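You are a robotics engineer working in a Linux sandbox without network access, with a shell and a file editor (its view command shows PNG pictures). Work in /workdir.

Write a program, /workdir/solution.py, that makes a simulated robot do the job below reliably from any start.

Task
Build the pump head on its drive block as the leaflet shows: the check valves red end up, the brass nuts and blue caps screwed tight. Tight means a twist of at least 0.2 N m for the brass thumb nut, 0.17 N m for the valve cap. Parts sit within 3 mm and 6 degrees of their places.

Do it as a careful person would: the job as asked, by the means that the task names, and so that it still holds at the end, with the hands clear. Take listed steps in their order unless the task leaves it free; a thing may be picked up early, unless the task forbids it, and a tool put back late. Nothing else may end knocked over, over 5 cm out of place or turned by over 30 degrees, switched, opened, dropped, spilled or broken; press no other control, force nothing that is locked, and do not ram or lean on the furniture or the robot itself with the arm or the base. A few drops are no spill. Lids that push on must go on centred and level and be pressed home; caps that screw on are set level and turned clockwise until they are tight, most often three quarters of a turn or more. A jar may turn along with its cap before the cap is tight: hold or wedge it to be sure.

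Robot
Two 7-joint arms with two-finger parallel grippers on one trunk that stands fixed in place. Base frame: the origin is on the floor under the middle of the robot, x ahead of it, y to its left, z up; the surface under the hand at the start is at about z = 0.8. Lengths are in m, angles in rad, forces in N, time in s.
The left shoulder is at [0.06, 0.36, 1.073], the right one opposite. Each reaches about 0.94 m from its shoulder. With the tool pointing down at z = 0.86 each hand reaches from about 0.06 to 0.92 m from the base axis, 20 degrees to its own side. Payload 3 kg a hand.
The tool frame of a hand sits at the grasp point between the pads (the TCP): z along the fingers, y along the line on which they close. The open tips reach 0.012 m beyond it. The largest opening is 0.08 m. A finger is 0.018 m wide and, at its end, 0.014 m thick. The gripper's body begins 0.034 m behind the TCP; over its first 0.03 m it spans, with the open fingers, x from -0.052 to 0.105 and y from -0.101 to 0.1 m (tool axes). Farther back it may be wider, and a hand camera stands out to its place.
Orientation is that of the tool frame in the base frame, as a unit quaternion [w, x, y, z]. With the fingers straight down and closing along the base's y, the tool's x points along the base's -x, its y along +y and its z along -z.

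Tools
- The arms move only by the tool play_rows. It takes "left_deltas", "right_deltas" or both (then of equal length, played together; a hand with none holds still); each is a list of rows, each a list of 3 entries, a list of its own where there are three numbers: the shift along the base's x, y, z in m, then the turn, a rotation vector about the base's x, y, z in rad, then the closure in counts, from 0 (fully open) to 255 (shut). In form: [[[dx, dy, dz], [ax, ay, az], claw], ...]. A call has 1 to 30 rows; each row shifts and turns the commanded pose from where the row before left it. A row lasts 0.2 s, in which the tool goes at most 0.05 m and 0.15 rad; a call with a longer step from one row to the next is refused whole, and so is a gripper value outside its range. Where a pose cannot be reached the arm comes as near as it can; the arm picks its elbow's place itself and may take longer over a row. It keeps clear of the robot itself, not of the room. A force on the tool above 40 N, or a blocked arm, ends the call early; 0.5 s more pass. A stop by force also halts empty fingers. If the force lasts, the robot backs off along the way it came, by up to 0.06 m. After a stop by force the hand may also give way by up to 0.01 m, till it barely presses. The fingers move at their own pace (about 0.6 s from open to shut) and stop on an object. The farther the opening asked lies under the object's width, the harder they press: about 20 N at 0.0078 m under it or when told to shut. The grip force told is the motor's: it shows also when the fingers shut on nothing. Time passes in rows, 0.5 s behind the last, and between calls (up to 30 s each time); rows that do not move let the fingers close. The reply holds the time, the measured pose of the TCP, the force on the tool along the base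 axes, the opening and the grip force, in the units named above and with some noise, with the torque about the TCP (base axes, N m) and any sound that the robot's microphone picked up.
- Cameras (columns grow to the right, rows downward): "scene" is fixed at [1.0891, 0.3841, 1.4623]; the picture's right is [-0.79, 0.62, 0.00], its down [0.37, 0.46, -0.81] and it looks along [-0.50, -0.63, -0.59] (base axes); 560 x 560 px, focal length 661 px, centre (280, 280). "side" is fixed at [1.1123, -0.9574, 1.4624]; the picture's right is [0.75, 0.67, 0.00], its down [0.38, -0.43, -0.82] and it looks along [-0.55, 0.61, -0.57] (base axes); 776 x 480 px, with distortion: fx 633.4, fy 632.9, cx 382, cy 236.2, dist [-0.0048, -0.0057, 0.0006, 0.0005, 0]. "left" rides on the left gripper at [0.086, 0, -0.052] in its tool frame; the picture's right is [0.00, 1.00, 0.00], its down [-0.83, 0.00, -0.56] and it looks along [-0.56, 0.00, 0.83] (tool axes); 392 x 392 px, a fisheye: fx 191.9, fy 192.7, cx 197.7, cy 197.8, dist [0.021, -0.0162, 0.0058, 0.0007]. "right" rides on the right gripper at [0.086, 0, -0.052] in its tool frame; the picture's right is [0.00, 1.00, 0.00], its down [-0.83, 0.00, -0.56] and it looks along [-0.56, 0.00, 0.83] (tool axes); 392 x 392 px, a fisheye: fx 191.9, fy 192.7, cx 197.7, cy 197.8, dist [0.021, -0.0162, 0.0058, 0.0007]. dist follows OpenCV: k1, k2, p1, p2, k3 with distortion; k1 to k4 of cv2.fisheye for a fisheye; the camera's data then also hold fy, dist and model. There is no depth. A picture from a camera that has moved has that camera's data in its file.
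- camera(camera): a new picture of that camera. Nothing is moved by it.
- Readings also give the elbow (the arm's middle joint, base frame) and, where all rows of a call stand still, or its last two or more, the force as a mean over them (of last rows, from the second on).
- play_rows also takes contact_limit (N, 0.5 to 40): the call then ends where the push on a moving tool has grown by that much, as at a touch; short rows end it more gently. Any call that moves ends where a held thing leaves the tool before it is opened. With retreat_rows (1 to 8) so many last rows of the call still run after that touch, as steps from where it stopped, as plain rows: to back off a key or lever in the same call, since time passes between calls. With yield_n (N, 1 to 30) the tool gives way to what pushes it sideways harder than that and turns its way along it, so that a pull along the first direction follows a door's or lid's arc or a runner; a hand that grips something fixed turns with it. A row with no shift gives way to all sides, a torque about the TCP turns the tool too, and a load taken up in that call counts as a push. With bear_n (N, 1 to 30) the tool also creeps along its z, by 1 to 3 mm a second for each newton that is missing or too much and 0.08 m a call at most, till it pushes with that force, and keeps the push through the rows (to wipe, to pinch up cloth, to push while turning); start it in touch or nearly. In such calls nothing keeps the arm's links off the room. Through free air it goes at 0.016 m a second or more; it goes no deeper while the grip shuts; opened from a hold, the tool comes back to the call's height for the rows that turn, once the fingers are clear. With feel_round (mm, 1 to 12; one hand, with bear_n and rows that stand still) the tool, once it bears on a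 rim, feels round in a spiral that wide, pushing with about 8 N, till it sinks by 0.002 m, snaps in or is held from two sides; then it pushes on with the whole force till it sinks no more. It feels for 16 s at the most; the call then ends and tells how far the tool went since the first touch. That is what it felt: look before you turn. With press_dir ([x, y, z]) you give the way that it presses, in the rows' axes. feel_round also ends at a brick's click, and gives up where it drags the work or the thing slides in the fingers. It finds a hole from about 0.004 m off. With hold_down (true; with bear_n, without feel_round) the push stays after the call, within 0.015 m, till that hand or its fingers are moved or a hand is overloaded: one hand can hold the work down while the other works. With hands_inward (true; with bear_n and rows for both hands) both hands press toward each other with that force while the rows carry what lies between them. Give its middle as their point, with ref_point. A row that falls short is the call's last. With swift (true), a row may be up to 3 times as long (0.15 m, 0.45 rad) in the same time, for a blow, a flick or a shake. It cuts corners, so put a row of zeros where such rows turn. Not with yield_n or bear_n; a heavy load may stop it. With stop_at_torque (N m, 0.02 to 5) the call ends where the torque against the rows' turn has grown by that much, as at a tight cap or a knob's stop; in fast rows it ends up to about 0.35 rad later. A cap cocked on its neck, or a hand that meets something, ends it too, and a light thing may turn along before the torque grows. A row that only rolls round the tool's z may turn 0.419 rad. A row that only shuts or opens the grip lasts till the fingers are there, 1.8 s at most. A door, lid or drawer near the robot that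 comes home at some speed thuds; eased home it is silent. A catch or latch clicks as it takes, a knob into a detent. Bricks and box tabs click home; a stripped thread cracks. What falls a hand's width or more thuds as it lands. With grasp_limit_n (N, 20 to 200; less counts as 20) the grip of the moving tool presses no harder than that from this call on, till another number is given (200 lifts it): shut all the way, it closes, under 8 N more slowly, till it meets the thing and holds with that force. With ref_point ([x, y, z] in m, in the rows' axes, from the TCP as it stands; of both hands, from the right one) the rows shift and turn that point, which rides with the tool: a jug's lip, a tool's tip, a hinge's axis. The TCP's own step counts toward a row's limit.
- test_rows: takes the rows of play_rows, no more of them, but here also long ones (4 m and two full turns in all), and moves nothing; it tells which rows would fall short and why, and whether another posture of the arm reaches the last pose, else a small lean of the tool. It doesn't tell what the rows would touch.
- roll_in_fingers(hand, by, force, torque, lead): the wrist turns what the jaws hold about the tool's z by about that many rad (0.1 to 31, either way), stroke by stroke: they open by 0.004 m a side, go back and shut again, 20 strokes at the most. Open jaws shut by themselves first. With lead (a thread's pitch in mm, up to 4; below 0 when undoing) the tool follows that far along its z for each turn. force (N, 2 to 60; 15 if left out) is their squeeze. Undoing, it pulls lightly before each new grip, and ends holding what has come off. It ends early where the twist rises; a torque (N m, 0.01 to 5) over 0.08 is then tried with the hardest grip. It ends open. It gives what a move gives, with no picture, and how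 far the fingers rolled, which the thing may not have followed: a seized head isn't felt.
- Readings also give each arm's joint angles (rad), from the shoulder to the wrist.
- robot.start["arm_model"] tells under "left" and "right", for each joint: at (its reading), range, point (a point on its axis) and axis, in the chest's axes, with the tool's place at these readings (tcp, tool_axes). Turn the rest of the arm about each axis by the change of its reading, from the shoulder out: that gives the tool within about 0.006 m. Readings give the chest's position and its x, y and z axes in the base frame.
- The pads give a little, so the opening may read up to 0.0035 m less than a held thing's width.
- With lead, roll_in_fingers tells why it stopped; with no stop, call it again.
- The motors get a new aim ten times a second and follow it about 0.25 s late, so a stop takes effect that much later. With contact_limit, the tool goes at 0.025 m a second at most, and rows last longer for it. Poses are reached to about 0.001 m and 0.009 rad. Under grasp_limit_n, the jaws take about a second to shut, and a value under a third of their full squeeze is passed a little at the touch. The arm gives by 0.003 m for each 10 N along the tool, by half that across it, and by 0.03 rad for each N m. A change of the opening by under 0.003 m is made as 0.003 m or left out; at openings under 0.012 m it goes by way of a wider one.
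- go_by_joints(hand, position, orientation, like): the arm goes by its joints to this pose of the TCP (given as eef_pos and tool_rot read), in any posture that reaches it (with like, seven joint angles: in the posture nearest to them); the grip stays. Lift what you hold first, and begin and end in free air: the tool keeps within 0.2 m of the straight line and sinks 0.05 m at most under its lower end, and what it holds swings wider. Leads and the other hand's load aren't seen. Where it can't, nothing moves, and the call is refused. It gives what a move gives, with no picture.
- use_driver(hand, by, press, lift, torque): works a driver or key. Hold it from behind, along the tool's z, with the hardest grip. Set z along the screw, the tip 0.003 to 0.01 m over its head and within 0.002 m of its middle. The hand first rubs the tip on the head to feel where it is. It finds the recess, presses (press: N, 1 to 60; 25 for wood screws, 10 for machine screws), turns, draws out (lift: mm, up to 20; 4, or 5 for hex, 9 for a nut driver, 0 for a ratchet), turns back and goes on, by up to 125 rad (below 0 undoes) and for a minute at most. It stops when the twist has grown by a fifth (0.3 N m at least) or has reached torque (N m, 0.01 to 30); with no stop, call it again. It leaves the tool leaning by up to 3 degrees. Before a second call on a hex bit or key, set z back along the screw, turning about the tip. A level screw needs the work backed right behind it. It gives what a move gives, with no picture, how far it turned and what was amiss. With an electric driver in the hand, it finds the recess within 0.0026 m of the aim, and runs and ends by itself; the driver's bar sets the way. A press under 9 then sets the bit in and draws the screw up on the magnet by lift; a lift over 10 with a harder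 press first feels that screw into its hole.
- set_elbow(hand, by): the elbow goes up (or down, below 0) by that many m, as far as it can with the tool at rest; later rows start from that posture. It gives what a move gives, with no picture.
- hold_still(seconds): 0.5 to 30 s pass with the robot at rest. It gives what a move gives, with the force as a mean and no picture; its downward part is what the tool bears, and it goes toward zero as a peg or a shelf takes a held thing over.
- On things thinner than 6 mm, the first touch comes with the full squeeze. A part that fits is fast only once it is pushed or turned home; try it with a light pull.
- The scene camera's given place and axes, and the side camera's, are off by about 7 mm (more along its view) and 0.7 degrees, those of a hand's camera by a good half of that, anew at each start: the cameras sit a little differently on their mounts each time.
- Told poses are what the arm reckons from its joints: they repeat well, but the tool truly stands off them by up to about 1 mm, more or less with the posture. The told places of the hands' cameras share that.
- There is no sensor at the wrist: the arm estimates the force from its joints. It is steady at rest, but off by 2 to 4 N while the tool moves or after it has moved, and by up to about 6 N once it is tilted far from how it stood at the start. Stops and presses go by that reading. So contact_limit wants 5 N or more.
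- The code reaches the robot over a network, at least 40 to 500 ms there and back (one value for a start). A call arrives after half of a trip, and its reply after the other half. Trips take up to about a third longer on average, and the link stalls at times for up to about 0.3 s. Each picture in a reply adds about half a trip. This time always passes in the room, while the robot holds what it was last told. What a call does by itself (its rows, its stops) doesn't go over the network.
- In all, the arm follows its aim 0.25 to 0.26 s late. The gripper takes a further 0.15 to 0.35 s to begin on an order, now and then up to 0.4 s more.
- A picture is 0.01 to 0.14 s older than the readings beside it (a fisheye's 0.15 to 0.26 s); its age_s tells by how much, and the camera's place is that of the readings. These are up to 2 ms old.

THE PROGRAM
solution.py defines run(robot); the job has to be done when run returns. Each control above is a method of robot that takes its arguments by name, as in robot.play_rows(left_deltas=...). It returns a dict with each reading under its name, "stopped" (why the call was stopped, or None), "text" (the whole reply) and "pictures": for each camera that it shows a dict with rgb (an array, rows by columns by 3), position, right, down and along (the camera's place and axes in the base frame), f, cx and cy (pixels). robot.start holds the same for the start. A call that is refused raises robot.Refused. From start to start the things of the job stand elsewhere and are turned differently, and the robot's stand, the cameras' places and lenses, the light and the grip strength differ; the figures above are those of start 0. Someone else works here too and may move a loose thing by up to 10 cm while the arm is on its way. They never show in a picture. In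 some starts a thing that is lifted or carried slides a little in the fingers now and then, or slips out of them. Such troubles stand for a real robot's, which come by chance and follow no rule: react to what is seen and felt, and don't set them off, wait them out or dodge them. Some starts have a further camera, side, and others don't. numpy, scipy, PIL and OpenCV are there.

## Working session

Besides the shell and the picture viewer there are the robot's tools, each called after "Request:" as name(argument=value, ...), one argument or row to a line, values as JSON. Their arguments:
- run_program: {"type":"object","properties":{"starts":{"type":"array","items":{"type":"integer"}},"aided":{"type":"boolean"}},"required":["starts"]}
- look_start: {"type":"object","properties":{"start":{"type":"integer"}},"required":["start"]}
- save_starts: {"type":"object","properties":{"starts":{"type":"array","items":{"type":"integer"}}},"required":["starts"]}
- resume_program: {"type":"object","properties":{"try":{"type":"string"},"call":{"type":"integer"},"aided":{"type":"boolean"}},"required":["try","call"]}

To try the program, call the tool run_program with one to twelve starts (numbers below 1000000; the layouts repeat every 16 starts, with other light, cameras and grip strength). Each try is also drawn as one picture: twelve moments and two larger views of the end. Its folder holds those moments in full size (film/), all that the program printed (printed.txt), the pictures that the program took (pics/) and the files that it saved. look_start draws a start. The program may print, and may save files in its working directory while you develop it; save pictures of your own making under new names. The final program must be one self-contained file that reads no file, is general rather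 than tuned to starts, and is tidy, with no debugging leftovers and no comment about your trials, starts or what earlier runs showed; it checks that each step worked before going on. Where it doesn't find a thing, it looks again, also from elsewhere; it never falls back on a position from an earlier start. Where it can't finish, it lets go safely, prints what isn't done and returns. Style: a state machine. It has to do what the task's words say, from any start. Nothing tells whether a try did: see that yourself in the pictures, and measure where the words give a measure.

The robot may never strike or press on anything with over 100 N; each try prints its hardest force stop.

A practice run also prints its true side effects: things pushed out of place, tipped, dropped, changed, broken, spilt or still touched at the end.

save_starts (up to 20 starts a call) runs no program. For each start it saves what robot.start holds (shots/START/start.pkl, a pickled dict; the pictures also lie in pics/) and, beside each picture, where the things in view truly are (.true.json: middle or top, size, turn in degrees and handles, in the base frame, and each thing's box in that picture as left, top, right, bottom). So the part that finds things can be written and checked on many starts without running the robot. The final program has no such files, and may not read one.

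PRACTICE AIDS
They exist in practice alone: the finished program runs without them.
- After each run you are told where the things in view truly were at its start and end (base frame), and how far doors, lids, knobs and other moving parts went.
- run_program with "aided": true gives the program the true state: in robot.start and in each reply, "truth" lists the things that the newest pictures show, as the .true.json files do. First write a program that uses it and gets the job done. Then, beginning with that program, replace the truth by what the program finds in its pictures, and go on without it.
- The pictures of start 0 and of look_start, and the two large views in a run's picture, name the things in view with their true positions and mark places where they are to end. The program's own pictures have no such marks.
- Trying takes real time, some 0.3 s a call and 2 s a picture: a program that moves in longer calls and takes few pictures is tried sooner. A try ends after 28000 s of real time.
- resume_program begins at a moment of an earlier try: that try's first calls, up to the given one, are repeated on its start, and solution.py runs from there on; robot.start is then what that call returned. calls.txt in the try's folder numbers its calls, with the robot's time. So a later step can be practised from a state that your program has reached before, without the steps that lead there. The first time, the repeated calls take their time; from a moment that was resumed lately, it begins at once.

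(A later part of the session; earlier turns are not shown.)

View /workdir/shots/0/pics/000_scene.png

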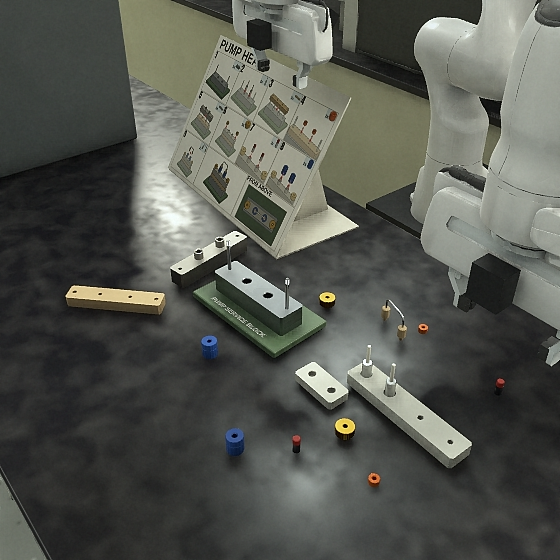

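```bash
cd /workdir; mkdir -p v; python3 -c "
import cv2,numpy as np
for g in range(4):
    ims=[]
    for s in range(4*g,4*g+4):
        im=cv2.imread(f'shots/{s}/pics/000_scene.png'); print(s,im.shape)
        im=cv2.resize(im,(760,760*im.shape[0]//im.shape[1]),interpolation=cv2.INTER_CUBIC)
        o=np.zeros((760,760,3),np.uint8); o[:im.shape[0]]=im[:760]
        cv2.putText(o,str(s),(10,30),0,1,(0,255,255),2)
        ims.append(o)
    cv2.imwrite(f'v/sc{g}.png',np.vstack([np.hstack(ims[:2]),np.hstack(ims[2:])]))
"
python3 -c "
import json,glob,pickle
for s in range(16):
    T={}
    for f in glob.glob(f'shots/{s}/pics/*.true.json'):
        for t in json.load(open(f))['things']: T[(t['name'],tuple(t['centre']))]=t
    d=pickle.load(open(f'shots/{s}/start.pkl','rb'))
    print('---',s,d['left_eef_pos'],d['right_eef_pos'],d['pictures']['scene']['position'],d['pictures']['scene']['f'],d['pictures']['left']['f'],d['pictures']['left']['rgb'].shape,list(d['pictures']))
    for k in sorted(T): t=T[k]; print('  ',t['name'],t['centre'],t['size'],t['yaw'],t['tilt'],t['foot_top_z'])
"
```

```text
0 (560, 560, 3)
1 (560, 560, 3)
2 (560, 560, 3)
3 (560, 560, 3)
4 (560, 560, 3)
5 (560, 560, 3)
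6 (560, 560, 3)
7 (560, 560, 3)
8 (560, 560, 3)
9 (560, 560, 3)
10 (560, 560, 3)
11 (560, 560, 3)
12 (560, 560, 3)
13 (560, 560, 3)
14 (560, 560, 3)
15 (560, 560, 3)
--- 0 [0.6422, 0.1456, 1.0746] [0.4569, -0.4245, 1.1153] [1.0891 0.3841 1.4623] 661.3 191.9 (392, 392, 3) ['scene', 'right', 'left', 'side']
   brass thumb nut [0.52, -0.225, 0.808] [0.026, 0.026, 0.017] -12.0 0 [0.8, 0.817]
   brass thumb nut [0.68, -0.01, 0.808] [0.026, 0.026, 0.017] -44.0 0 [0.8, 0.817]
   check valve [0.464, 0.067, 0.812] [0.01, 0.01, 0.024] -112.0 0 [0.8, 0.824]
   check valve [0.745, -0.029, 0.812] [0.01, 0.01, 0.024] -171.0 0 [0.8, 0.824]
   leaflet [0.395, -0.581, 0.933] [0.42, 0.193, 0.265] 86.0 0 [0.8, 1.065]
   link capillary [0.48, -0.117, 0.823] [0.063, 0.013, 0.047] -107.0 0 [0.8, 0.847]
   piston [0.595, -0.059, 0.839] [0.014, 0.014, 0.066] 89.0 0 [0.806, 0.872]
   piston [0.595, -0.014, 0.839] [0.014, 0.014, 0.066] 89.0 0 [0.806, 0.872]
   piston holder [0.596, 0.016, 0.81] [0.189, 0.04, 0.02] 89.0 0 [0.8, 0.82]
   piston seal [0.447, -0.086, 0.804] [0.014, 0.014, 0.009] -173.0 0 [0.8, 0.809]
   piston seal [0.702, 0.066, 0.804] [0.014, 0.014, 0.009] -74.0 0 [0.8, 0.809]
   pump drive block [0.619, -0.279, 0.852] [0.2, 0.11, 0.105] 94.0 0 [0.8, 0.905]
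   pump head [0.604, -0.436, 0.821] [0.156, 0.032, 0.042] 10.0 0 [0.8, 0.842]
   valve cap [0.731, -0.246, 0.813] [0.023, 0.023, 0.026] -17.0 0 [0.8, 0.826]
   valve cap [0.803, -0.079, 0.813] [0.023, 0.023, 0.026] -148.0 0 [0.8, 0.826]
   wash plate [0.785, -0.438, 0.809] [0.156, 0.032, 0.018] -46.0 0 [0.8, 0.818]
--- 1 [0.5124, 0.0897, 1.152] [0.6043, -0.333, 1.1434] [ 0.8985 -0.8652  1.5885] 568.0 191.9 (392, 392, 3) ['scene', 'right', 'left', 'side']
   brass thumb nut [0.61, -0.036, 0.808] [0.026, 0.026, 0.017] 127.0 0 [0.8, 0.817]
   brass thumb nut [0.727, -0.111, 0.808] [0.026, 0.026, 0.017] 102.0 0 [0.8, 0.817]
   check valve [0.547, 0.198, 0.812] [0.01, 0.01, 0.024] 43.0 0 [0.8, 0.824]
   check valve [0.827, -0.142, 0.812] [0.01, 0.01, 0.024] 143.0 0 [0.8, 0.824]
   leaflet [0.434, -0.412, 0.933] [0.42, 0.193, 0.265] 89.0 0 [0.8, 1.065]
   link capillary [0.673, 0.132, 0.823] [0.063, 0.013, 0.047] -164.0 0 [0.8, 0.847]
   piston [0.51, -0.055, 0.839] [0.014, 0.014, 0.066] 124.0 0 [0.806, 0.872]
   piston [0.535, -0.092, 0.839] [0.014, 0.014, 0.066] 124.0 0 [0.806, 0.872]
   piston holder [0.493, -0.03, 0.81] [0.189, 0.04, 0.02] 124.0 0 [0.8, 0.82]
   piston seal [0.899, 0.036, 0.804] [0.014, 0.014, 0.009] 69.0 0 [0.8, 0.809]
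   piston seal [0.927, -0.228, 0.804] [0.014, 0.014, 0.009] 151.0 0 [0.8, 0.809]
   pump drive block [0.665, -0.298, 0.852] [0.2, 0.11, 0.105] -67.0 0 [0.8, 0.905]
   pump head [0.612, -0.525, 0.821] [0.156, 0.032, 0.042] 67.0 0 [0.8, 0.842]
   valve cap [0.834, -0.22, 0.813] [0.023, 0.023, 0.026] 128.0 0 [0.8, 0.826]
   valve cap [0.902, 0.141, 0.813] [0.023, 0.023, 0.026] -106.0 0 [0.8, 0.826]
   wash plate [0.819, -0.367, 0.809] [0.156, 0.032, 0.018] 91.0 0 [0.8, 0.818]
--- 2 [0.4846, 0.0251, 1.1049] [0.4702, -0.3844, 1.0822] [1.0819 0.352  1.5419] 559.8 191.9 (392, 392, 3) ['scene', 'right', 'left', 'side']
   brass thumb nut [0.582, -0.451, 0.808] [0.026, 0.026, 0.017] 131.0 0 [0.8, 0.817]
   brass thumb nut [0.767, -0.368, 0.808] [0.026, 0.026, 0.017] 124.0 0 [0.8, 0.817]
   check valve [0.613, 0.044, 0.812] [0.01, 0.01, 0.024] 151.0 0 [0.8, 0.824]
   check valve [0.79, -0.197, 0.812] [0.01, 0.01, 0.024] -168.0 0 [0.8, 0.824]
   leaflet [0.421, -0.482, 0.933] [0.42, 0.193, 0.265] 89.0 0 [0.8, 1.065]
   link capillary [0.599, 0.134, 0.823] [0.063, 0.013, 0.047] 13.0 0 [0.8, 0.847]
   piston [0.546, -0.083, 0.839] [0.014, 0.014, 0.066] 97.0 0 [0.806, 0.872]
   piston [0.552, -0.127, 0.839] [0.014, 0.014, 0.066] 97.0 0 [0.806, 0.872]
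   piston holder [0.542, -0.053, 0.81] [0.189, 0.04, 0.02] 97.0 0 [0.8, 0.82]
   piston seal [0.575, -0.273, 0.804] [0.014, 0.014, 0.009] 159.0 0 [0.8, 0.809]
   piston seal [0.751, -0.029, 0.804] [0.014, 0.014, 0.009] 46.0 0 [0.8, 0.809]
   pump drive block [0.662, -0.306, 0.852] [0.2, 0.11, 0.105] 89.0 0 [0.8, 0.905]
   pump head [0.614, -0.616, 0.821] [0.156, 0.032, 0.042] -66.0 0 [0.8, 0.842]
   valve cap [0.78, -0.444, 0.813] [0.023, 0.023, 0.026] -106.0 0 [0.8, 0.826]
   valve cap [0.816, -0.131, 0.813] [0.023, 0.023, 0.026] -144.0 0 [0.8, 0.826]
   wash plate [0.944, -0.438, 0.809] [0.156, 0.032, 0.018] 89.0 0 [0.8, 0.818]
--- 3 [0.6611, 0.1917, 1.0861] [0.5462, -0.2681, 1.0942] [1.2929 0.5878 1.7566] 769.3 191.9 (392, 392, 3) ['scene', 'right', 'left', 'side']
   brass thumb nut [0.477, -0.126, 0.808] [0.026, 0.026, 0.017] -159.0 0 [0.8, 0.817]
   brass thumb nut [0.862, -0.19, 0.808] [0.026, 0.026, 0.017] -14.0 0 [0.8, 0.817]
   check valve [0.788, -0.029, 0.812] [0.01, 0.01, 0.024] 64.0 0 [0.8, 0.824]
   check valve [0.847, 0.064, 0.812] [0.01, 0.01, 0.024] -137.0 0 [0.8, 0.824]
   leaflet [0.428, -0.369, 0.933] [0.42, 0.193, 0.265] 90.0 0 [0.8, 1.065]
   link capillary [0.672, 0.141, 0.823] [0.063, 0.013, 0.047] 5.0 0 [0.8, 0.847]
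   piston [0.574, -0.013, 0.839] [0.014, 0.014, 0.066] 81.0 0 [0.806, 0.872]
   piston [0.581, 0.032, 0.839] [0.014, 0.014, 0.066] 81.0 0 [0.806, 0.872]
   piston holder [0.586, 0.061, 0.81] [0.189, 0.04, 0.02] 81.0 0 [0.8, 0.82]
   piston seal [0.726, 0.185, 0.804] [0.014, 0.014, 0.009] 38.0 0 [0.8, 0.809]
   piston seal [0.886, -0.021, 0.804] [0.014, 0.014, 0.009] 0.0 0 [0.8, 0.809]
   pump drive block [0.653, -0.193, 0.852] [0.2, 0.11, 0.105] 108.0 0 [0.8, 0.905]
   pump head [0.628, -0.478, 0.821] [0.156, 0.032, 0.042] 53.0 0 [0.8, 0.842]
   valve cap [0.777, -0.104, 0.813] [0.023, 0.023, 0.026] -104.0 0 [0.8, 0.826]
   valve cap [0.796, -0.263, 0.813] [0.023, 0.023, 0.026] 73.0 0 [0.8, 0.826]
   wash plate [0.933, -0.281, 0.809] [0.156, 0.032, 0.018] 15.0 0 [0.8, 0.818]
--- 4 [0.6173, 0.1061, 1.0556] [0.4095, -0.3328, 1.1102] [1.4134 0.5147 1.6295] 769.3 191.9 (392, 392, 3) ['scene', 'right', 'left', 'side']
   brass thumb nut [0.754, -0.141, 0.808] [0.026, 0.026, 0.017] 75.0 0 [0.8, 0.817]
   brass thumb nut [0.832, -0.184, 0.808] [0.026, 0.026, 0.017] 8.0 0 [0.8, 0.817]
   check valve [0.504, 0.053, 0.812] [0.01, 0.01, 0.024] 88.0 0 [0.8, 0.824]
   check valve [0.668, -0.202, 0.812] [0.01, 0.01, 0.024] 37.0 0 [0.8, 0.824]
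   leaflet [0.381, -0.512, 0.933] [0.42, 0.193, 0.265] 90.0 0 [0.8, 1.065]
   link capillary [0.663, 0.11, 0.823] [0.063, 0.013, 0.047] -92.0 0 [0.8, 0.847]
   piston [0.559, -0.075, 0.839] [0.014, 0.014, 0.066] 86.0 0 [0.806, 0.872]
   piston [0.562, -0.03, 0.839] [0.014, 0.014, 0.066] 86.0 0 [0.806, 0.872]
   piston holder [0.564, 0.0, 0.81] [0.189, 0.04, 0.02] 86.0 0 [0.8, 0.82]
   piston seal [0.465, -0.174, 0.804] [0.014, 0.014, 0.009] -35.0 0 [0.8, 0.809]
   piston seal [0.744, 0.087, 0.804] [0.014, 0.014, 0.009] -83.0 0 [0.8, 0.809]
   pump drive block [0.555, -0.261, 0.852] [0.2, 0.11, 0.105] -91.0 0 [0.8, 0.905]
   pump head [0.654, -0.557, 0.821] [0.156, 0.032, 0.042] 23.0 0 [0.8, 0.842]
   valve cap [0.449, -0.233, 0.813] [0.023, 0.023, 0.026] 165.0 0 [0.8, 0.826]
   valve cap [0.475, -0.037, 0.813] [0.023, 0.023, 0.026] -94.0 0 [0.8, 0.826]
   wash plate [0.821, -0.315, 0.809] [0.156, 0.032, 0.018] -161.0 0 [0.8, 0.818]
--- 5 [0.5996, 0.218, 1.0669] [0.4623, -0.2328, 1.0825] [1.1022 0.5703 1.4326] 547.3 191.9 (392, 392, 3) ['scene', 'right', 'left', 'side']
   brass thumb nut [0.553, -0.113, 0.808] [0.026, 0.026, 0.017] -176.0 0 [0.8, 0.817]
   brass thumb nut [0.774, -0.005, 0.808] [0.026, 0.026, 0.017] -145.0 0 [0.8, 0.817]
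   check valve [0.728, 0.122, 0.812] [0.01, 0.01, 0.024] -152.0 0 [0.8, 0.824]
   check valve [0.772, -0.093, 0.812] [0.01, 0.01, 0.024] 150.0 0 [0.8, 0.824]
   leaflet [0.433, -0.417, 0.933] [0.42, 0.193, 0.265] 94.0 0 [0.8, 1.065]
   link capillary [0.853, 0.061, 0.823] [0.063, 0.013, 0.047] 71.0 0 [0.8, 0.847]
   piston [0.645, 0.075, 0.839] [0.014, 0.014, 0.066] 91.0 0 [0.806, 0.872]
   piston [0.646, 0.03, 0.839] [0.014, 0.014, 0.066] 91.0 0 [0.806, 0.872]
   piston holder [0.645, 0.105, 0.81] [0.189, 0.04, 0.02] 91.0 0 [0.8, 0.82]
   piston seal [0.553, 0.08, 0.804] [0.014, 0.014, 0.009] 142.0 0 [0.8, 0.809]
   piston seal [0.768, 0.209, 0.804] [0.014, 0.014, 0.009] 153.0 0 [0.8, 0.809]
   pump drive block [0.67, -0.13, 0.852] [0.2, 0.11, 0.105] 90.0 0 [0.8, 0.905]
   pump head [0.608, -0.398, 0.821] [0.156, 0.032, 0.042] 108.0 0 [0.8, 0.842]
   valve cap [0.787, -0.153, 0.813] [0.023, 0.023, 0.026] -4.0 0 [0.8, 0.826]
   valve cap [0.825, -0.073, 0.813] [0.023, 0.023, 0.026] -9.0 0 [0.8, 0.826]
   wash plate [0.809, -0.452, 0.809] [0.156, 0.032, 0.018] 177.0 0 [0.8, 0.818]
--- 6 [0.4797, 0.2646, 1.1349] [0.6202, -0.2137, 1.1011] [0.4897 0.8366 1.6605] 690.8 191.9 (392, 392, 3) ['scene', 'right', 'left', 'side']
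   brass thumb nut [0.448, 0.083, 0.808] [0.026, 0.026, 0.017] 107.0 0 [0.8, 0.817]
   brass thumb nut [0.513, 0.136, 0.808] [0.026, 0.026, 0.017] 174.0 0 [0.8, 0.817]
   check valve [0.58, 0.094, 0.812] [0.01, 0.01, 0.024] 138.0 0 [0.8, 0.824]
   check valve [0.632, -0.27, 0.812] [0.01, 0.01, 0.024] -57.0 0 [0.8, 0.824]
   check valve holder [0.7, -0.06, 0.807] [0.075, 0.036, 0.015] -90.0 0 [0.8, 0.815]
   link capillary [0.531, -0.091, 0.823] [0.063, 0.013, 0.047] 158.0 0 [0.8, 0.847]
   piston [0.779, -0.095, 0.839] [0.014, 0.014, 0.066] -90.0 0 [0.806, 0.872]
   piston [0.779, -0.05, 0.839] [0.014, 0.014, 0.066] -90.0 0 [0.806, 0.872]
   piston holder [0.779, -0.125, 0.81] [0.189, 0.04, 0.02] -90.0 0 [0.8, 0.82]
   piston seal [0.565, -0.165, 0.804] [0.014, 0.014, 0.009] -60.0 0 [0.8, 0.809]
   piston seal [0.859, -0.194, 0.804] [0.014, 0.014, 0.009] -153.0 0 [0.8, 0.809]
   pump drive block [0.724, 0.131, 0.852] [0.2, 0.11, 0.105] -90.0 0 [0.8, 0.905]
   pump head [0.596, 0.345, 0.821] [0.156, 0.032, 0.042] -115.0 0 [0.8, 0.842]
   valve cap [0.531, 0.046, 0.813] [0.023, 0.023, 0.026] 118.0 0 [0.8, 0.826]
   valve cap [0.816, 0.046, 0.813] [0.023, 0.023, 0.026] 86.0 0 [0.8, 0.826]
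   wash plate [0.763, 0.414, 0.809] [0.156, 0.032, 0.018] 8.0 0 [0.8, 0.818]
--- 7 [0.528, 0.1761, 1.0913] [0.4775, -0.2882, 1.0867] [ 0.6271 -0.2887  1.8995] 520.4 191.9 (392, 392, 3) ['scene', 'right', 'left', 'side']
   brass thumb nut [0.573, -0.194, 0.808] [0.026, 0.026, 0.017] -108.0 0 [0.8, 0.817]
   brass thumb nut [0.748, -0.068, 0.808] [0.026, 0.026, 0.017] 147.0 0 [0.8, 0.817]
   check valve [0.595, -0.101, 0.812] [0.01, 0.01, 0.024] 44.0 0 [0.8, 0.824]
   check valve [0.906, -0.089, 0.812] [0.01, 0.01, 0.024] 130.0 0 [0.8, 0.824]
   leaflet [0.44, -0.523, 0.933] [0.42, 0.193, 0.265] 90.0 0 [0.8, 1.065]
   link capillary [0.751, -0.024, 0.823] [0.063, 0.013, 0.047] 4.0 0 [0.8, 0.847]
   piston [0.541, -0.006, 0.839] [0.014, 0.014, 0.066] 93.0 0 [0.806, 0.872]
   piston [0.543, -0.051, 0.839] [0.014, 0.014, 0.066] 93.0 0 [0.806, 0.872]
   piston holder [0.539, 0.024, 0.81] [0.189, 0.04, 0.02] 93.0 0 [0.8, 0.82]
   piston seal [0.58, -0.154, 0.804] [0.014, 0.014, 0.009] -80.0 0 [0.8, 0.809]
   piston seal [0.609, 0.004, 0.804] [0.014, 0.014, 0.009] 15.0 0 [0.8, 0.809]
   pump drive block [0.727, -0.25, 0.852] [0.2, 0.11, 0.105] -166.0 0 [0.8, 0.905]
   pump head [0.676, -0.466, 0.821] [0.156, 0.032, 0.042] 58.0 0 [0.8, 0.842]
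   valve cap [0.401, 0.033, 0.813] [0.023, 0.023, 0.026] 47.0 0 [0.8, 0.826]
   valve cap [0.632, 0.057, 0.813] [0.023, 0.023, 0.026] -30.0 0 [0.8, 0.826]
   wash plate [0.639, -0.625, 0.809] [0.156, 0.032, 0.018] -154.0 0 [0.8, 0.818]
--- 8 [0.5241, 0.1823, 1.1278] [0.4555, -0.2443, 1.1594] [0.979  0.5382 1.5256] 649.5 191.9 (392, 392, 3) ['scene', 'right', 'left', 'side']
   brass thumb nut [0.76, -0.039, 0.808] [0.026, 0.026, 0.017] -146.0 0 [0.8, 0.817]
   brass thumb nut [0.84, -0.024, 0.808] [0.026, 0.026, 0.017] -119.0 0 [0.8, 0.817]
   check valve [0.459, 0.141, 0.812] [0.01, 0.01, 0.024] 156.0 0 [0.8, 0.824]
   check valve [0.69, 0.146, 0.812] [0.01, 0.01, 0.024] -27.0 0 [0.8, 0.824]
   leaflet [0.365, -0.398, 0.933] [0.42, 0.193, 0.265] 89.0 0 [0.8, 1.065]
   link capillary [0.67, 0.226, 0.823] [0.063, 0.013, 0.047] -52.0 0 [0.8, 0.847]
   piston [0.586, 0.089, 0.839] [0.014, 0.014, 0.066] 93.0 0 [0.806, 0.872]
   piston [0.588, 0.044, 0.839] [0.014, 0.014, 0.066] 93.0 0 [0.806, 0.872]
   piston holder [0.584, 0.119, 0.81] [0.189, 0.04, 0.02] 93.0 0 [0.8, 0.82]
   piston seal [0.592, -0.022, 0.804] [0.014, 0.014, 0.009] 15.0 0 [0.8, 0.809]
   piston seal [0.801, -0.102, 0.804] [0.014, 0.014, 0.009] 163.0 0 [0.8, 0.809]
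   pump drive block [0.586, -0.167, 0.852] [0.2, 0.11, 0.105] 53.0 0 [0.8, 0.905]
   pump head [0.816, -0.226, 0.821] [0.156, 0.032, 0.042] 123.0 0 [0.8, 0.842]
   valve cap [0.718, -0.103, 0.813] [0.023, 0.023, 0.026] -85.0 0 [0.8, 0.826]
   valve cap [0.782, 0.074, 0.813] [0.023, 0.023, 0.026] 51.0 0 [0.8, 0.826]
   wash plate [0.643, -0.487, 0.809] [0.156, 0.032, 0.018] -42.0 0 [0.8, 0.818]
--- 9 [0.5656, 0.1583, 1.0968] [0.5805, -0.3261, 1.0921] [1.1653 0.5232 1.8582] 769.3 191.9 (392, 392, 3) ['scene', 'right', 'left', 'side']
   brass thumb nut [0.562, -0.213, 0.808] [0.026, 0.026, 0.017] -74.0 0 [0.8, 0.817]
   brass thumb nut [0.919, -0.185, 0.808] [0.026, 0.026, 0.017] 53.0 0 [0.8, 0.817]
   check valve [0.662, -0.402, 0.812] [0.01, 0.01, 0.024] -114.0 0 [0.8, 0.824]
   check valve [0.874, 0.016, 0.812] [0.01, 0.01, 0.024] -29.0 0 [0.8, 0.824]
   leaflet [0.428, -0.428, 0.933] [0.42, 0.193, 0.265] 90.0 0 [0.8, 1.065]
   link capillary [0.694, 0.069, 0.823] [0.063, 0.013, 0.047] -15.0 0 [0.8, 0.847]
   piston [0.602, -0.004, 0.839] [0.014, 0.014, 0.066] 95.0 0 [0.806, 0.872]
   piston [0.606, -0.048, 0.839] [0.014, 0.014, 0.066] 95.0 0 [0.806, 0.872]
   piston holder [0.6, 0.026, 0.81] [0.189, 0.04, 0.02] 95.0 0 [0.8, 0.82]
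   piston seal [0.538, -0.057, 0.804] [0.014, 0.014, 0.009] 29.0 0 [0.8, 0.809]
   piston seal [0.849, 0.141, 0.804] [0.014, 0.014, 0.009] -74.0 0 [0.8, 0.809]
   pump drive block [0.713, -0.225, 0.852] [0.2, 0.11, 0.105] -116.0 0 [0.8, 0.905]
   pump head [0.66, -0.54, 0.821] [0.156, 0.032, 0.042] 84.0 0 [0.8, 0.842]
   valve cap [0.519, -0.008, 0.813] [0.023, 0.023, 0.026] -78.0 0 [0.8, 0.826]
   valve cap [0.563, -0.102, 0.813] [0.023, 0.023, 0.026] -13.0 0 [0.8, 0.826]
   wash plate [0.592, -0.464, 0.809] [0.156, 0.032, 0.018] -97.0 0 [0.8, 0.818]
--- 10 [0.5312, 0.1291, 1.1085] [0.5346, -0.361, 1.158] [1.2039 0.5468 1.8034] 769.3 191.9 (392, 392, 3) ['scene', 'right', 'left', 'side']
   brass thumb nut [0.574, -0.476, 0.808] [0.026, 0.026, 0.017] 58.0 0 [0.8, 0.817]
   brass thumb nut [0.744, -0.083, 0.808] [0.026, 0.026, 0.017] -174.0 0 [0.8, 0.817]
   check valve [0.473, -0.09, 0.812] [0.01, 0.01, 0.024] 159.0 0 [0.8, 0.824]
   check valve [0.489, 0.029, 0.812] [0.01, 0.01, 0.024] 10.0 0 [0.8, 0.824]
   leaflet [0.38, -0.423, 0.933] [0.42, 0.193, 0.265] 93.0 0 [0.8, 1.065]
   link capillary [0.507, -0.17, 0.823] [0.063, 0.013, 0.047] 11.0 0 [0.8, 0.847]
   piston [0.568, -0.027, 0.839] [0.014, 0.014, 0.066] 98.0 0 [0.806, 0.872]
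   piston [0.574, -0.071, 0.839] [0.014, 0.014, 0.066] 98.0 0 [0.806, 0.872]
   piston holder [0.563, 0.003, 0.81] [0.189, 0.04, 0.02] 98.0 0 [0.8, 0.82]
   piston seal [0.529, -0.124, 0.804] [0.014, 0.014, 0.009] -25.0 0 [0.8, 0.809]
   piston seal [0.731, -0.008, 0.804] [0.014, 0.014, 0.009] -143.0 0 [0.8, 0.809]
   pump drive block [0.688, -0.203, 0.852] [0.2, 0.11, 0.105] 176.0 0 [0.8, 0.905]
   pump head [0.667, -0.465, 0.821] [0.156, 0.032, 0.042] 71.0 0 [0.8, 0.842]
   valve cap [0.716, -0.325, 0.813] [0.023, 0.023, 0.026] -119.0 0 [0.8, 0.826]
   valve cap [0.865, -0.252, 0.813] [0.023, 0.023, 0.026] 99.0 0 [0.8, 0.826]
   wash plate [0.795, -0.473, 0.809] [0.156, 0.032, 0.018] -56.0 0 [0.8, 0.818]
--- 11 [0.6663, 0.184, 1.0979] [0.576, -0.3818, 1.1258] [1.1936 0.4524 1.5437] 596.0 191.9 (392, 392, 3) ['scene', 'right', 'left', 'side']
   brass thumb nut [0.641, -0.228, 0.808] [0.026, 0.026, 0.017] 105.0 0 [0.8, 0.817]
   brass thumb nut [0.67, -0.341, 0.808] [0.026, 0.026, 0.017] 17.0 0 [0.8, 0.817]
   check valve [0.73, -0.102, 0.812] [0.01, 0.01, 0.024] -147.0 0 [0.8, 0.824]
   check valve [0.741, 0.033, 0.812] [0.01, 0.01, 0.024] 109.0 0 [0.8, 0.824]
   leaflet [0.421, -0.414, 0.933] [0.42, 0.193, 0.265] 89.0 0 [0.8, 1.065]
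   link capillary [0.877, -0.037, 0.823] [0.063, 0.013, 0.047] -42.0 0 [0.8, 0.847]
   piston [0.615, 0.078, 0.839] [0.014, 0.014, 0.066] 97.0 0 [0.806, 0.872]
   piston [0.62, 0.033, 0.839] [0.014, 0.014, 0.066] 97.0 0 [0.806, 0.872]
   piston holder [0.611, 0.108, 0.81] [0.189, 0.04, 0.02] 97.0 0 [0.8, 0.82]
   piston seal [0.684, 0.203, 0.804] [0.014, 0.014, 0.009] 6.0 0 [0.8, 0.809]
   piston seal [0.793, -0.04, 0.804] [0.014, 0.014, 0.009] 47.0 0 [0.8, 0.809]
   pump drive block [0.544, -0.11, 0.852] [0.2, 0.11, 0.105] 4.0 0 [0.8, 0.905]
   pump head [0.834, -0.11, 0.821] [0.156, 0.032, 0.042] -179.0 0 [0.8, 0.842]
   valve cap [0.482, 0.104, 0.813] [0.023, 0.023, 0.026] -8.0 0 [0.8, 0.826]
   valve cap [0.69, -0.113, 0.813] [0.023, 0.023, 0.026] -33.0 0 [0.8, 0.826]
   wash plate [0.803, -0.198, 0.809] [0.156, 0.032, 0.018] 156.0 0 [0.8, 0.818]
--- 12 [0.6482, 0.1661, 1.151] [0.57, -0.3526, 1.1278] [1.2163 0.4056 1.4432] 567.8 191.9 (392, 392, 3) ['scene', 'right', 'left', 'side']
   brass thumb nut [0.734, -0.375, 0.808] [0.026, 0.026, 0.017] 105.0 0 [0.8, 0.817]
   brass thumb nut [0.759, -0.316, 0.808] [0.026, 0.026, 0.017] -28.0 0 [0.8, 0.817]
   check valve [0.676, 0.112, 0.812] [0.01, 0.01, 0.024] -161.0 0 [0.8, 0.824]
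   check valve [0.805, -0.099, 0.812] [0.01, 0.01, 0.024] 140.0 0 [0.8, 0.824]
   leaflet [0.415, -0.415, 0.933] [0.42, 0.193, 0.265] 91.0 0 [0.8, 1.065]
   link capillary [0.548, 0.056, 0.823] [0.063, 0.013, 0.047] 167.0 0 [0.8, 0.847]
   piston [0.61, 0.005, 0.839] [0.014, 0.014, 0.066] 90.0 0 [0.806, 0.872]
   piston [0.61, 0.05, 0.839] [0.014, 0.014, 0.066] 90.0 0 [0.806, 0.872]
   piston holder [0.61, 0.08, 0.81] [0.189, 0.04, 0.02] 90.0 0 [0.8, 0.82]
   piston seal [0.526, -0.092, 0.804] [0.014, 0.014, 0.009] 8.0 0 [0.8, 0.809]
   piston seal [0.758, 0.064, 0.804] [0.014, 0.014, 0.009] -38.0 0 [0.8, 0.809]
   pump drive block [0.677, -0.166, 0.852] [0.2, 0.11, 0.105] -65.0 0 [0.8, 0.905]
   pump head [0.626, -0.497, 0.821] [0.156, 0.032, 0.042] 15.0 0 [0.8, 0.842]
   valve cap [0.87, -0.129, 0.813] [0.023, 0.023, 0.026] 119.0 0 [0.8, 0.826]
   valve cap [0.934, -0.301, 0.813] [0.023, 0.023, 0.026] 20.0 0 [0.8, 0.826]
   wash plate [0.884, -0.432, 0.809] [0.156, 0.032, 0.018] 9.0 0 [0.8, 0.818]
--- 13 [0.5303, 0.2251, 1.1132] [0.5848, -0.2233, 1.1254] [1.3185 0.5592 1.8424] 769.3 191.9 (392, 392, 3) ['scene', 'right', 'left', 'side']
   brass thumb nut [0.505, -0.381, 0.808] [0.026, 0.026, 0.017] 52.0 0 [0.8, 0.817]
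   brass thumb nut [0.552, -0.33, 0.808] [0.026, 0.026, 0.017] 2.0 0 [0.8, 0.817]
   check valve [0.437, 0.163, 0.812] [0.01, 0.01, 0.024] 50.0 0 [0.8, 0.824]
   check valve [0.534, 0.172, 0.812] [0.01, 0.01, 0.024] 151.0 0 [0.8, 0.824]
   leaflet [0.365, -0.315, 0.933] [0.42, 0.193, 0.265] 90.0 0 [0.8, 1.065]
   link capillary [0.683, 0.256, 0.823] [0.063, 0.013, 0.047] -51.0 0 [0.8, 0.847]
   piston [0.584, 0.134, 0.839] [0.014, 0.014, 0.066] 94.0 0 [0.806, 0.872]
   piston [0.587, 0.089, 0.839] [0.014, 0.014, 0.066] 94.0 0 [0.806, 0.872]
   piston holder [0.582, 0.164, 0.81] [0.189, 0.04, 0.02] 94.0 0 [0.8, 0.82]
   piston seal [0.499, 0.197, 0.804] [0.014, 0.014, 0.009] 176.0 0 [0.8, 0.809]
   piston seal [0.74, 0.267, 0.804] [0.014, 0.014, 0.009] 23.0 0 [0.8, 0.809]
   pump drive block [0.601, -0.089, 0.852] [0.2, 0.11, 0.105] 142.0 0 [0.8, 0.905]
   pump head [0.675, -0.368, 0.821] [0.156, 0.032, 0.042] 90.0 0 [0.8, 0.842]
   valve cap [0.791, -0.048, 0.813] [0.023, 0.023, 0.026] 158.0 0 [0.8, 0.826]
   valve cap [0.865, 0.169, 0.813] [0.023, 0.023, 0.026] 152.0 0 [0.8, 0.826]
   wash plate [0.705, -0.243, 0.809] [0.156, 0.032, 0.018] 9.0 0 [0.8, 0.818]
--- 14 [0.4833, 0.0382, 1.1268] [0.5064, -0.3625, 1.1324] [1.2788 0.5653 1.6691] 769.3 191.9 (392, 392, 3) ['scene', 'right', 'left', 'side']
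   brass thumb nut [0.547, -0.381, 0.808] [0.026, 0.026, 0.017] 177.0 0 [0.8, 0.817]
   brass thumb nut [0.827, -0.304, 0.808] [0.026, 0.026, 0.017] 122.0 0 [0.8, 0.817]
   check valve [0.719, 0.139, 0.812] [0.01, 0.01, 0.024] 125.0 0 [0.8, 0.824]
   check valve [0.864, -0.117, 0.812] [0.01, 0.01, 0.024] -82.0 0 [0.8, 0.824]
   leaflet [0.416, -0.405, 0.933] [0.42, 0.193, 0.265] 90.0 0 [0.8, 1.065]
   link capillary [0.665, 0.003, 0.823] [0.063, 0.013, 0.047] -96.0 0 [0.8, 0.847]
   piston [0.61, -0.045, 0.839] [0.014, 0.014, 0.066] 90.0 0 [0.806, 0.872]
   piston [0.61, 0.0, 0.839] [0.014, 0.014, 0.066] 90.0 0 [0.806, 0.872]
   piston holder [0.61, 0.03, 0.81] [0.189, 0.04, 0.02] 90.0 0 [0.8, 0.82]
   piston seal [0.428, -0.016, 0.804] [0.014, 0.014, 0.009] 123.0 0 [0.8, 0.809]
   piston seal [0.53, -0.012, 0.804] [0.014, 0.014, 0.009] -46.0 0 [0.8, 0.809]
   pump drive block [0.682, -0.243, 0.852] [0.2, 0.11, 0.105] 105.0 0 [0.8, 0.905]
   pump head [0.623, -0.562, 0.821] [0.156, 0.032, 0.042] -83.0 0 [0.8, 0.842]
   valve cap [0.821, -0.076, 0.813] [0.023, 0.023, 0.026] 82.0 0 [0.8, 0.826]
   valve cap [0.831, -0.256, 0.813] [0.023, 0.023, 0.026] 22.0 0 [0.8, 0.826]
   wash plate [0.729, -0.471, 0.809] [0.156, 0.032, 0.018] -50.0 0 [0.8, 0.818]
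--- 15 [0.3319, 0.0514, 1.1342] [0.5308, -0.3527, 1.1322] [ 1.1264 -0.9104  2.0365] 711.6 191.9 (392, 392, 3) ['scene', 'right', 'left', 'side']
   brass thumb nut [0.79, -0.226, 0.808] [0.026, 0.026, 0.017] -12.0 0 [0.8, 0.817]
   brass thumb nut [0.9, -0.525, 0.808] [0.026, 0.026, 0.017] 27.0 0 [0.8, 0.817]
   check valve [0.736, -0.12, 0.818] [0.01, 0.01, 0.024] 70.0 0 [0.806, 0.83]
   check valve [0.736, 0.103, 0.812] [0.01, 0.01, 0.024] 117.0 0 [0.8, 0.824]
   leaflet [0.425, -0.481, 0.933] [0.42, 0.193, 0.265] 91.0 0 [0.8, 1.065]
   link capillary [0.546, -0.11, 0.823] [0.063, 0.013, 0.047] 156.0 0 [0.8, 0.847]
   piston [0.543, -0.049, 0.839] [0.014, 0.014, 0.066] 61.0 0 [0.806, 0.872]
   piston [0.565, -0.009, 0.839] [0.014, 0.014, 0.066] 61.0 0 [0.806, 0.872]
   piston holder [0.579, 0.017, 0.81] [0.189, 0.04, 0.02] 61.0 0 [0.8, 0.82]
   piston seal [0.488, -0.221, 0.804] [0.014, 0.014, 0.009] -126.0 0 [0.8, 0.809]
   piston seal [0.798, 0.081, 0.804] [0.014, 0.014, 0.009] -70.0 0 [0.8, 0.809]
   pump drive block [0.791, -0.375, 0.852] [0.2, 0.11, 0.105] -26.0 0 [0.8, 0.905]
   pump head [0.616, -0.284, 0.821] [0.156, 0.032, 0.042] -94.0 0 [0.8, 0.842]
   valve cap [0.88, -0.179, 0.813] [0.023, 0.023, 0.026] 2.0 0 [0.8, 0.826]
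   valve cap [0.918, -0.064, 0.813] [0.023, 0.023, 0.026] -107.0 0 [0.8, 0.826]
   wash plate [0.611, -0.592, 0.809] [0.156, 0.032, 0.018] 107.0 0 [0.8, 0.818]
```

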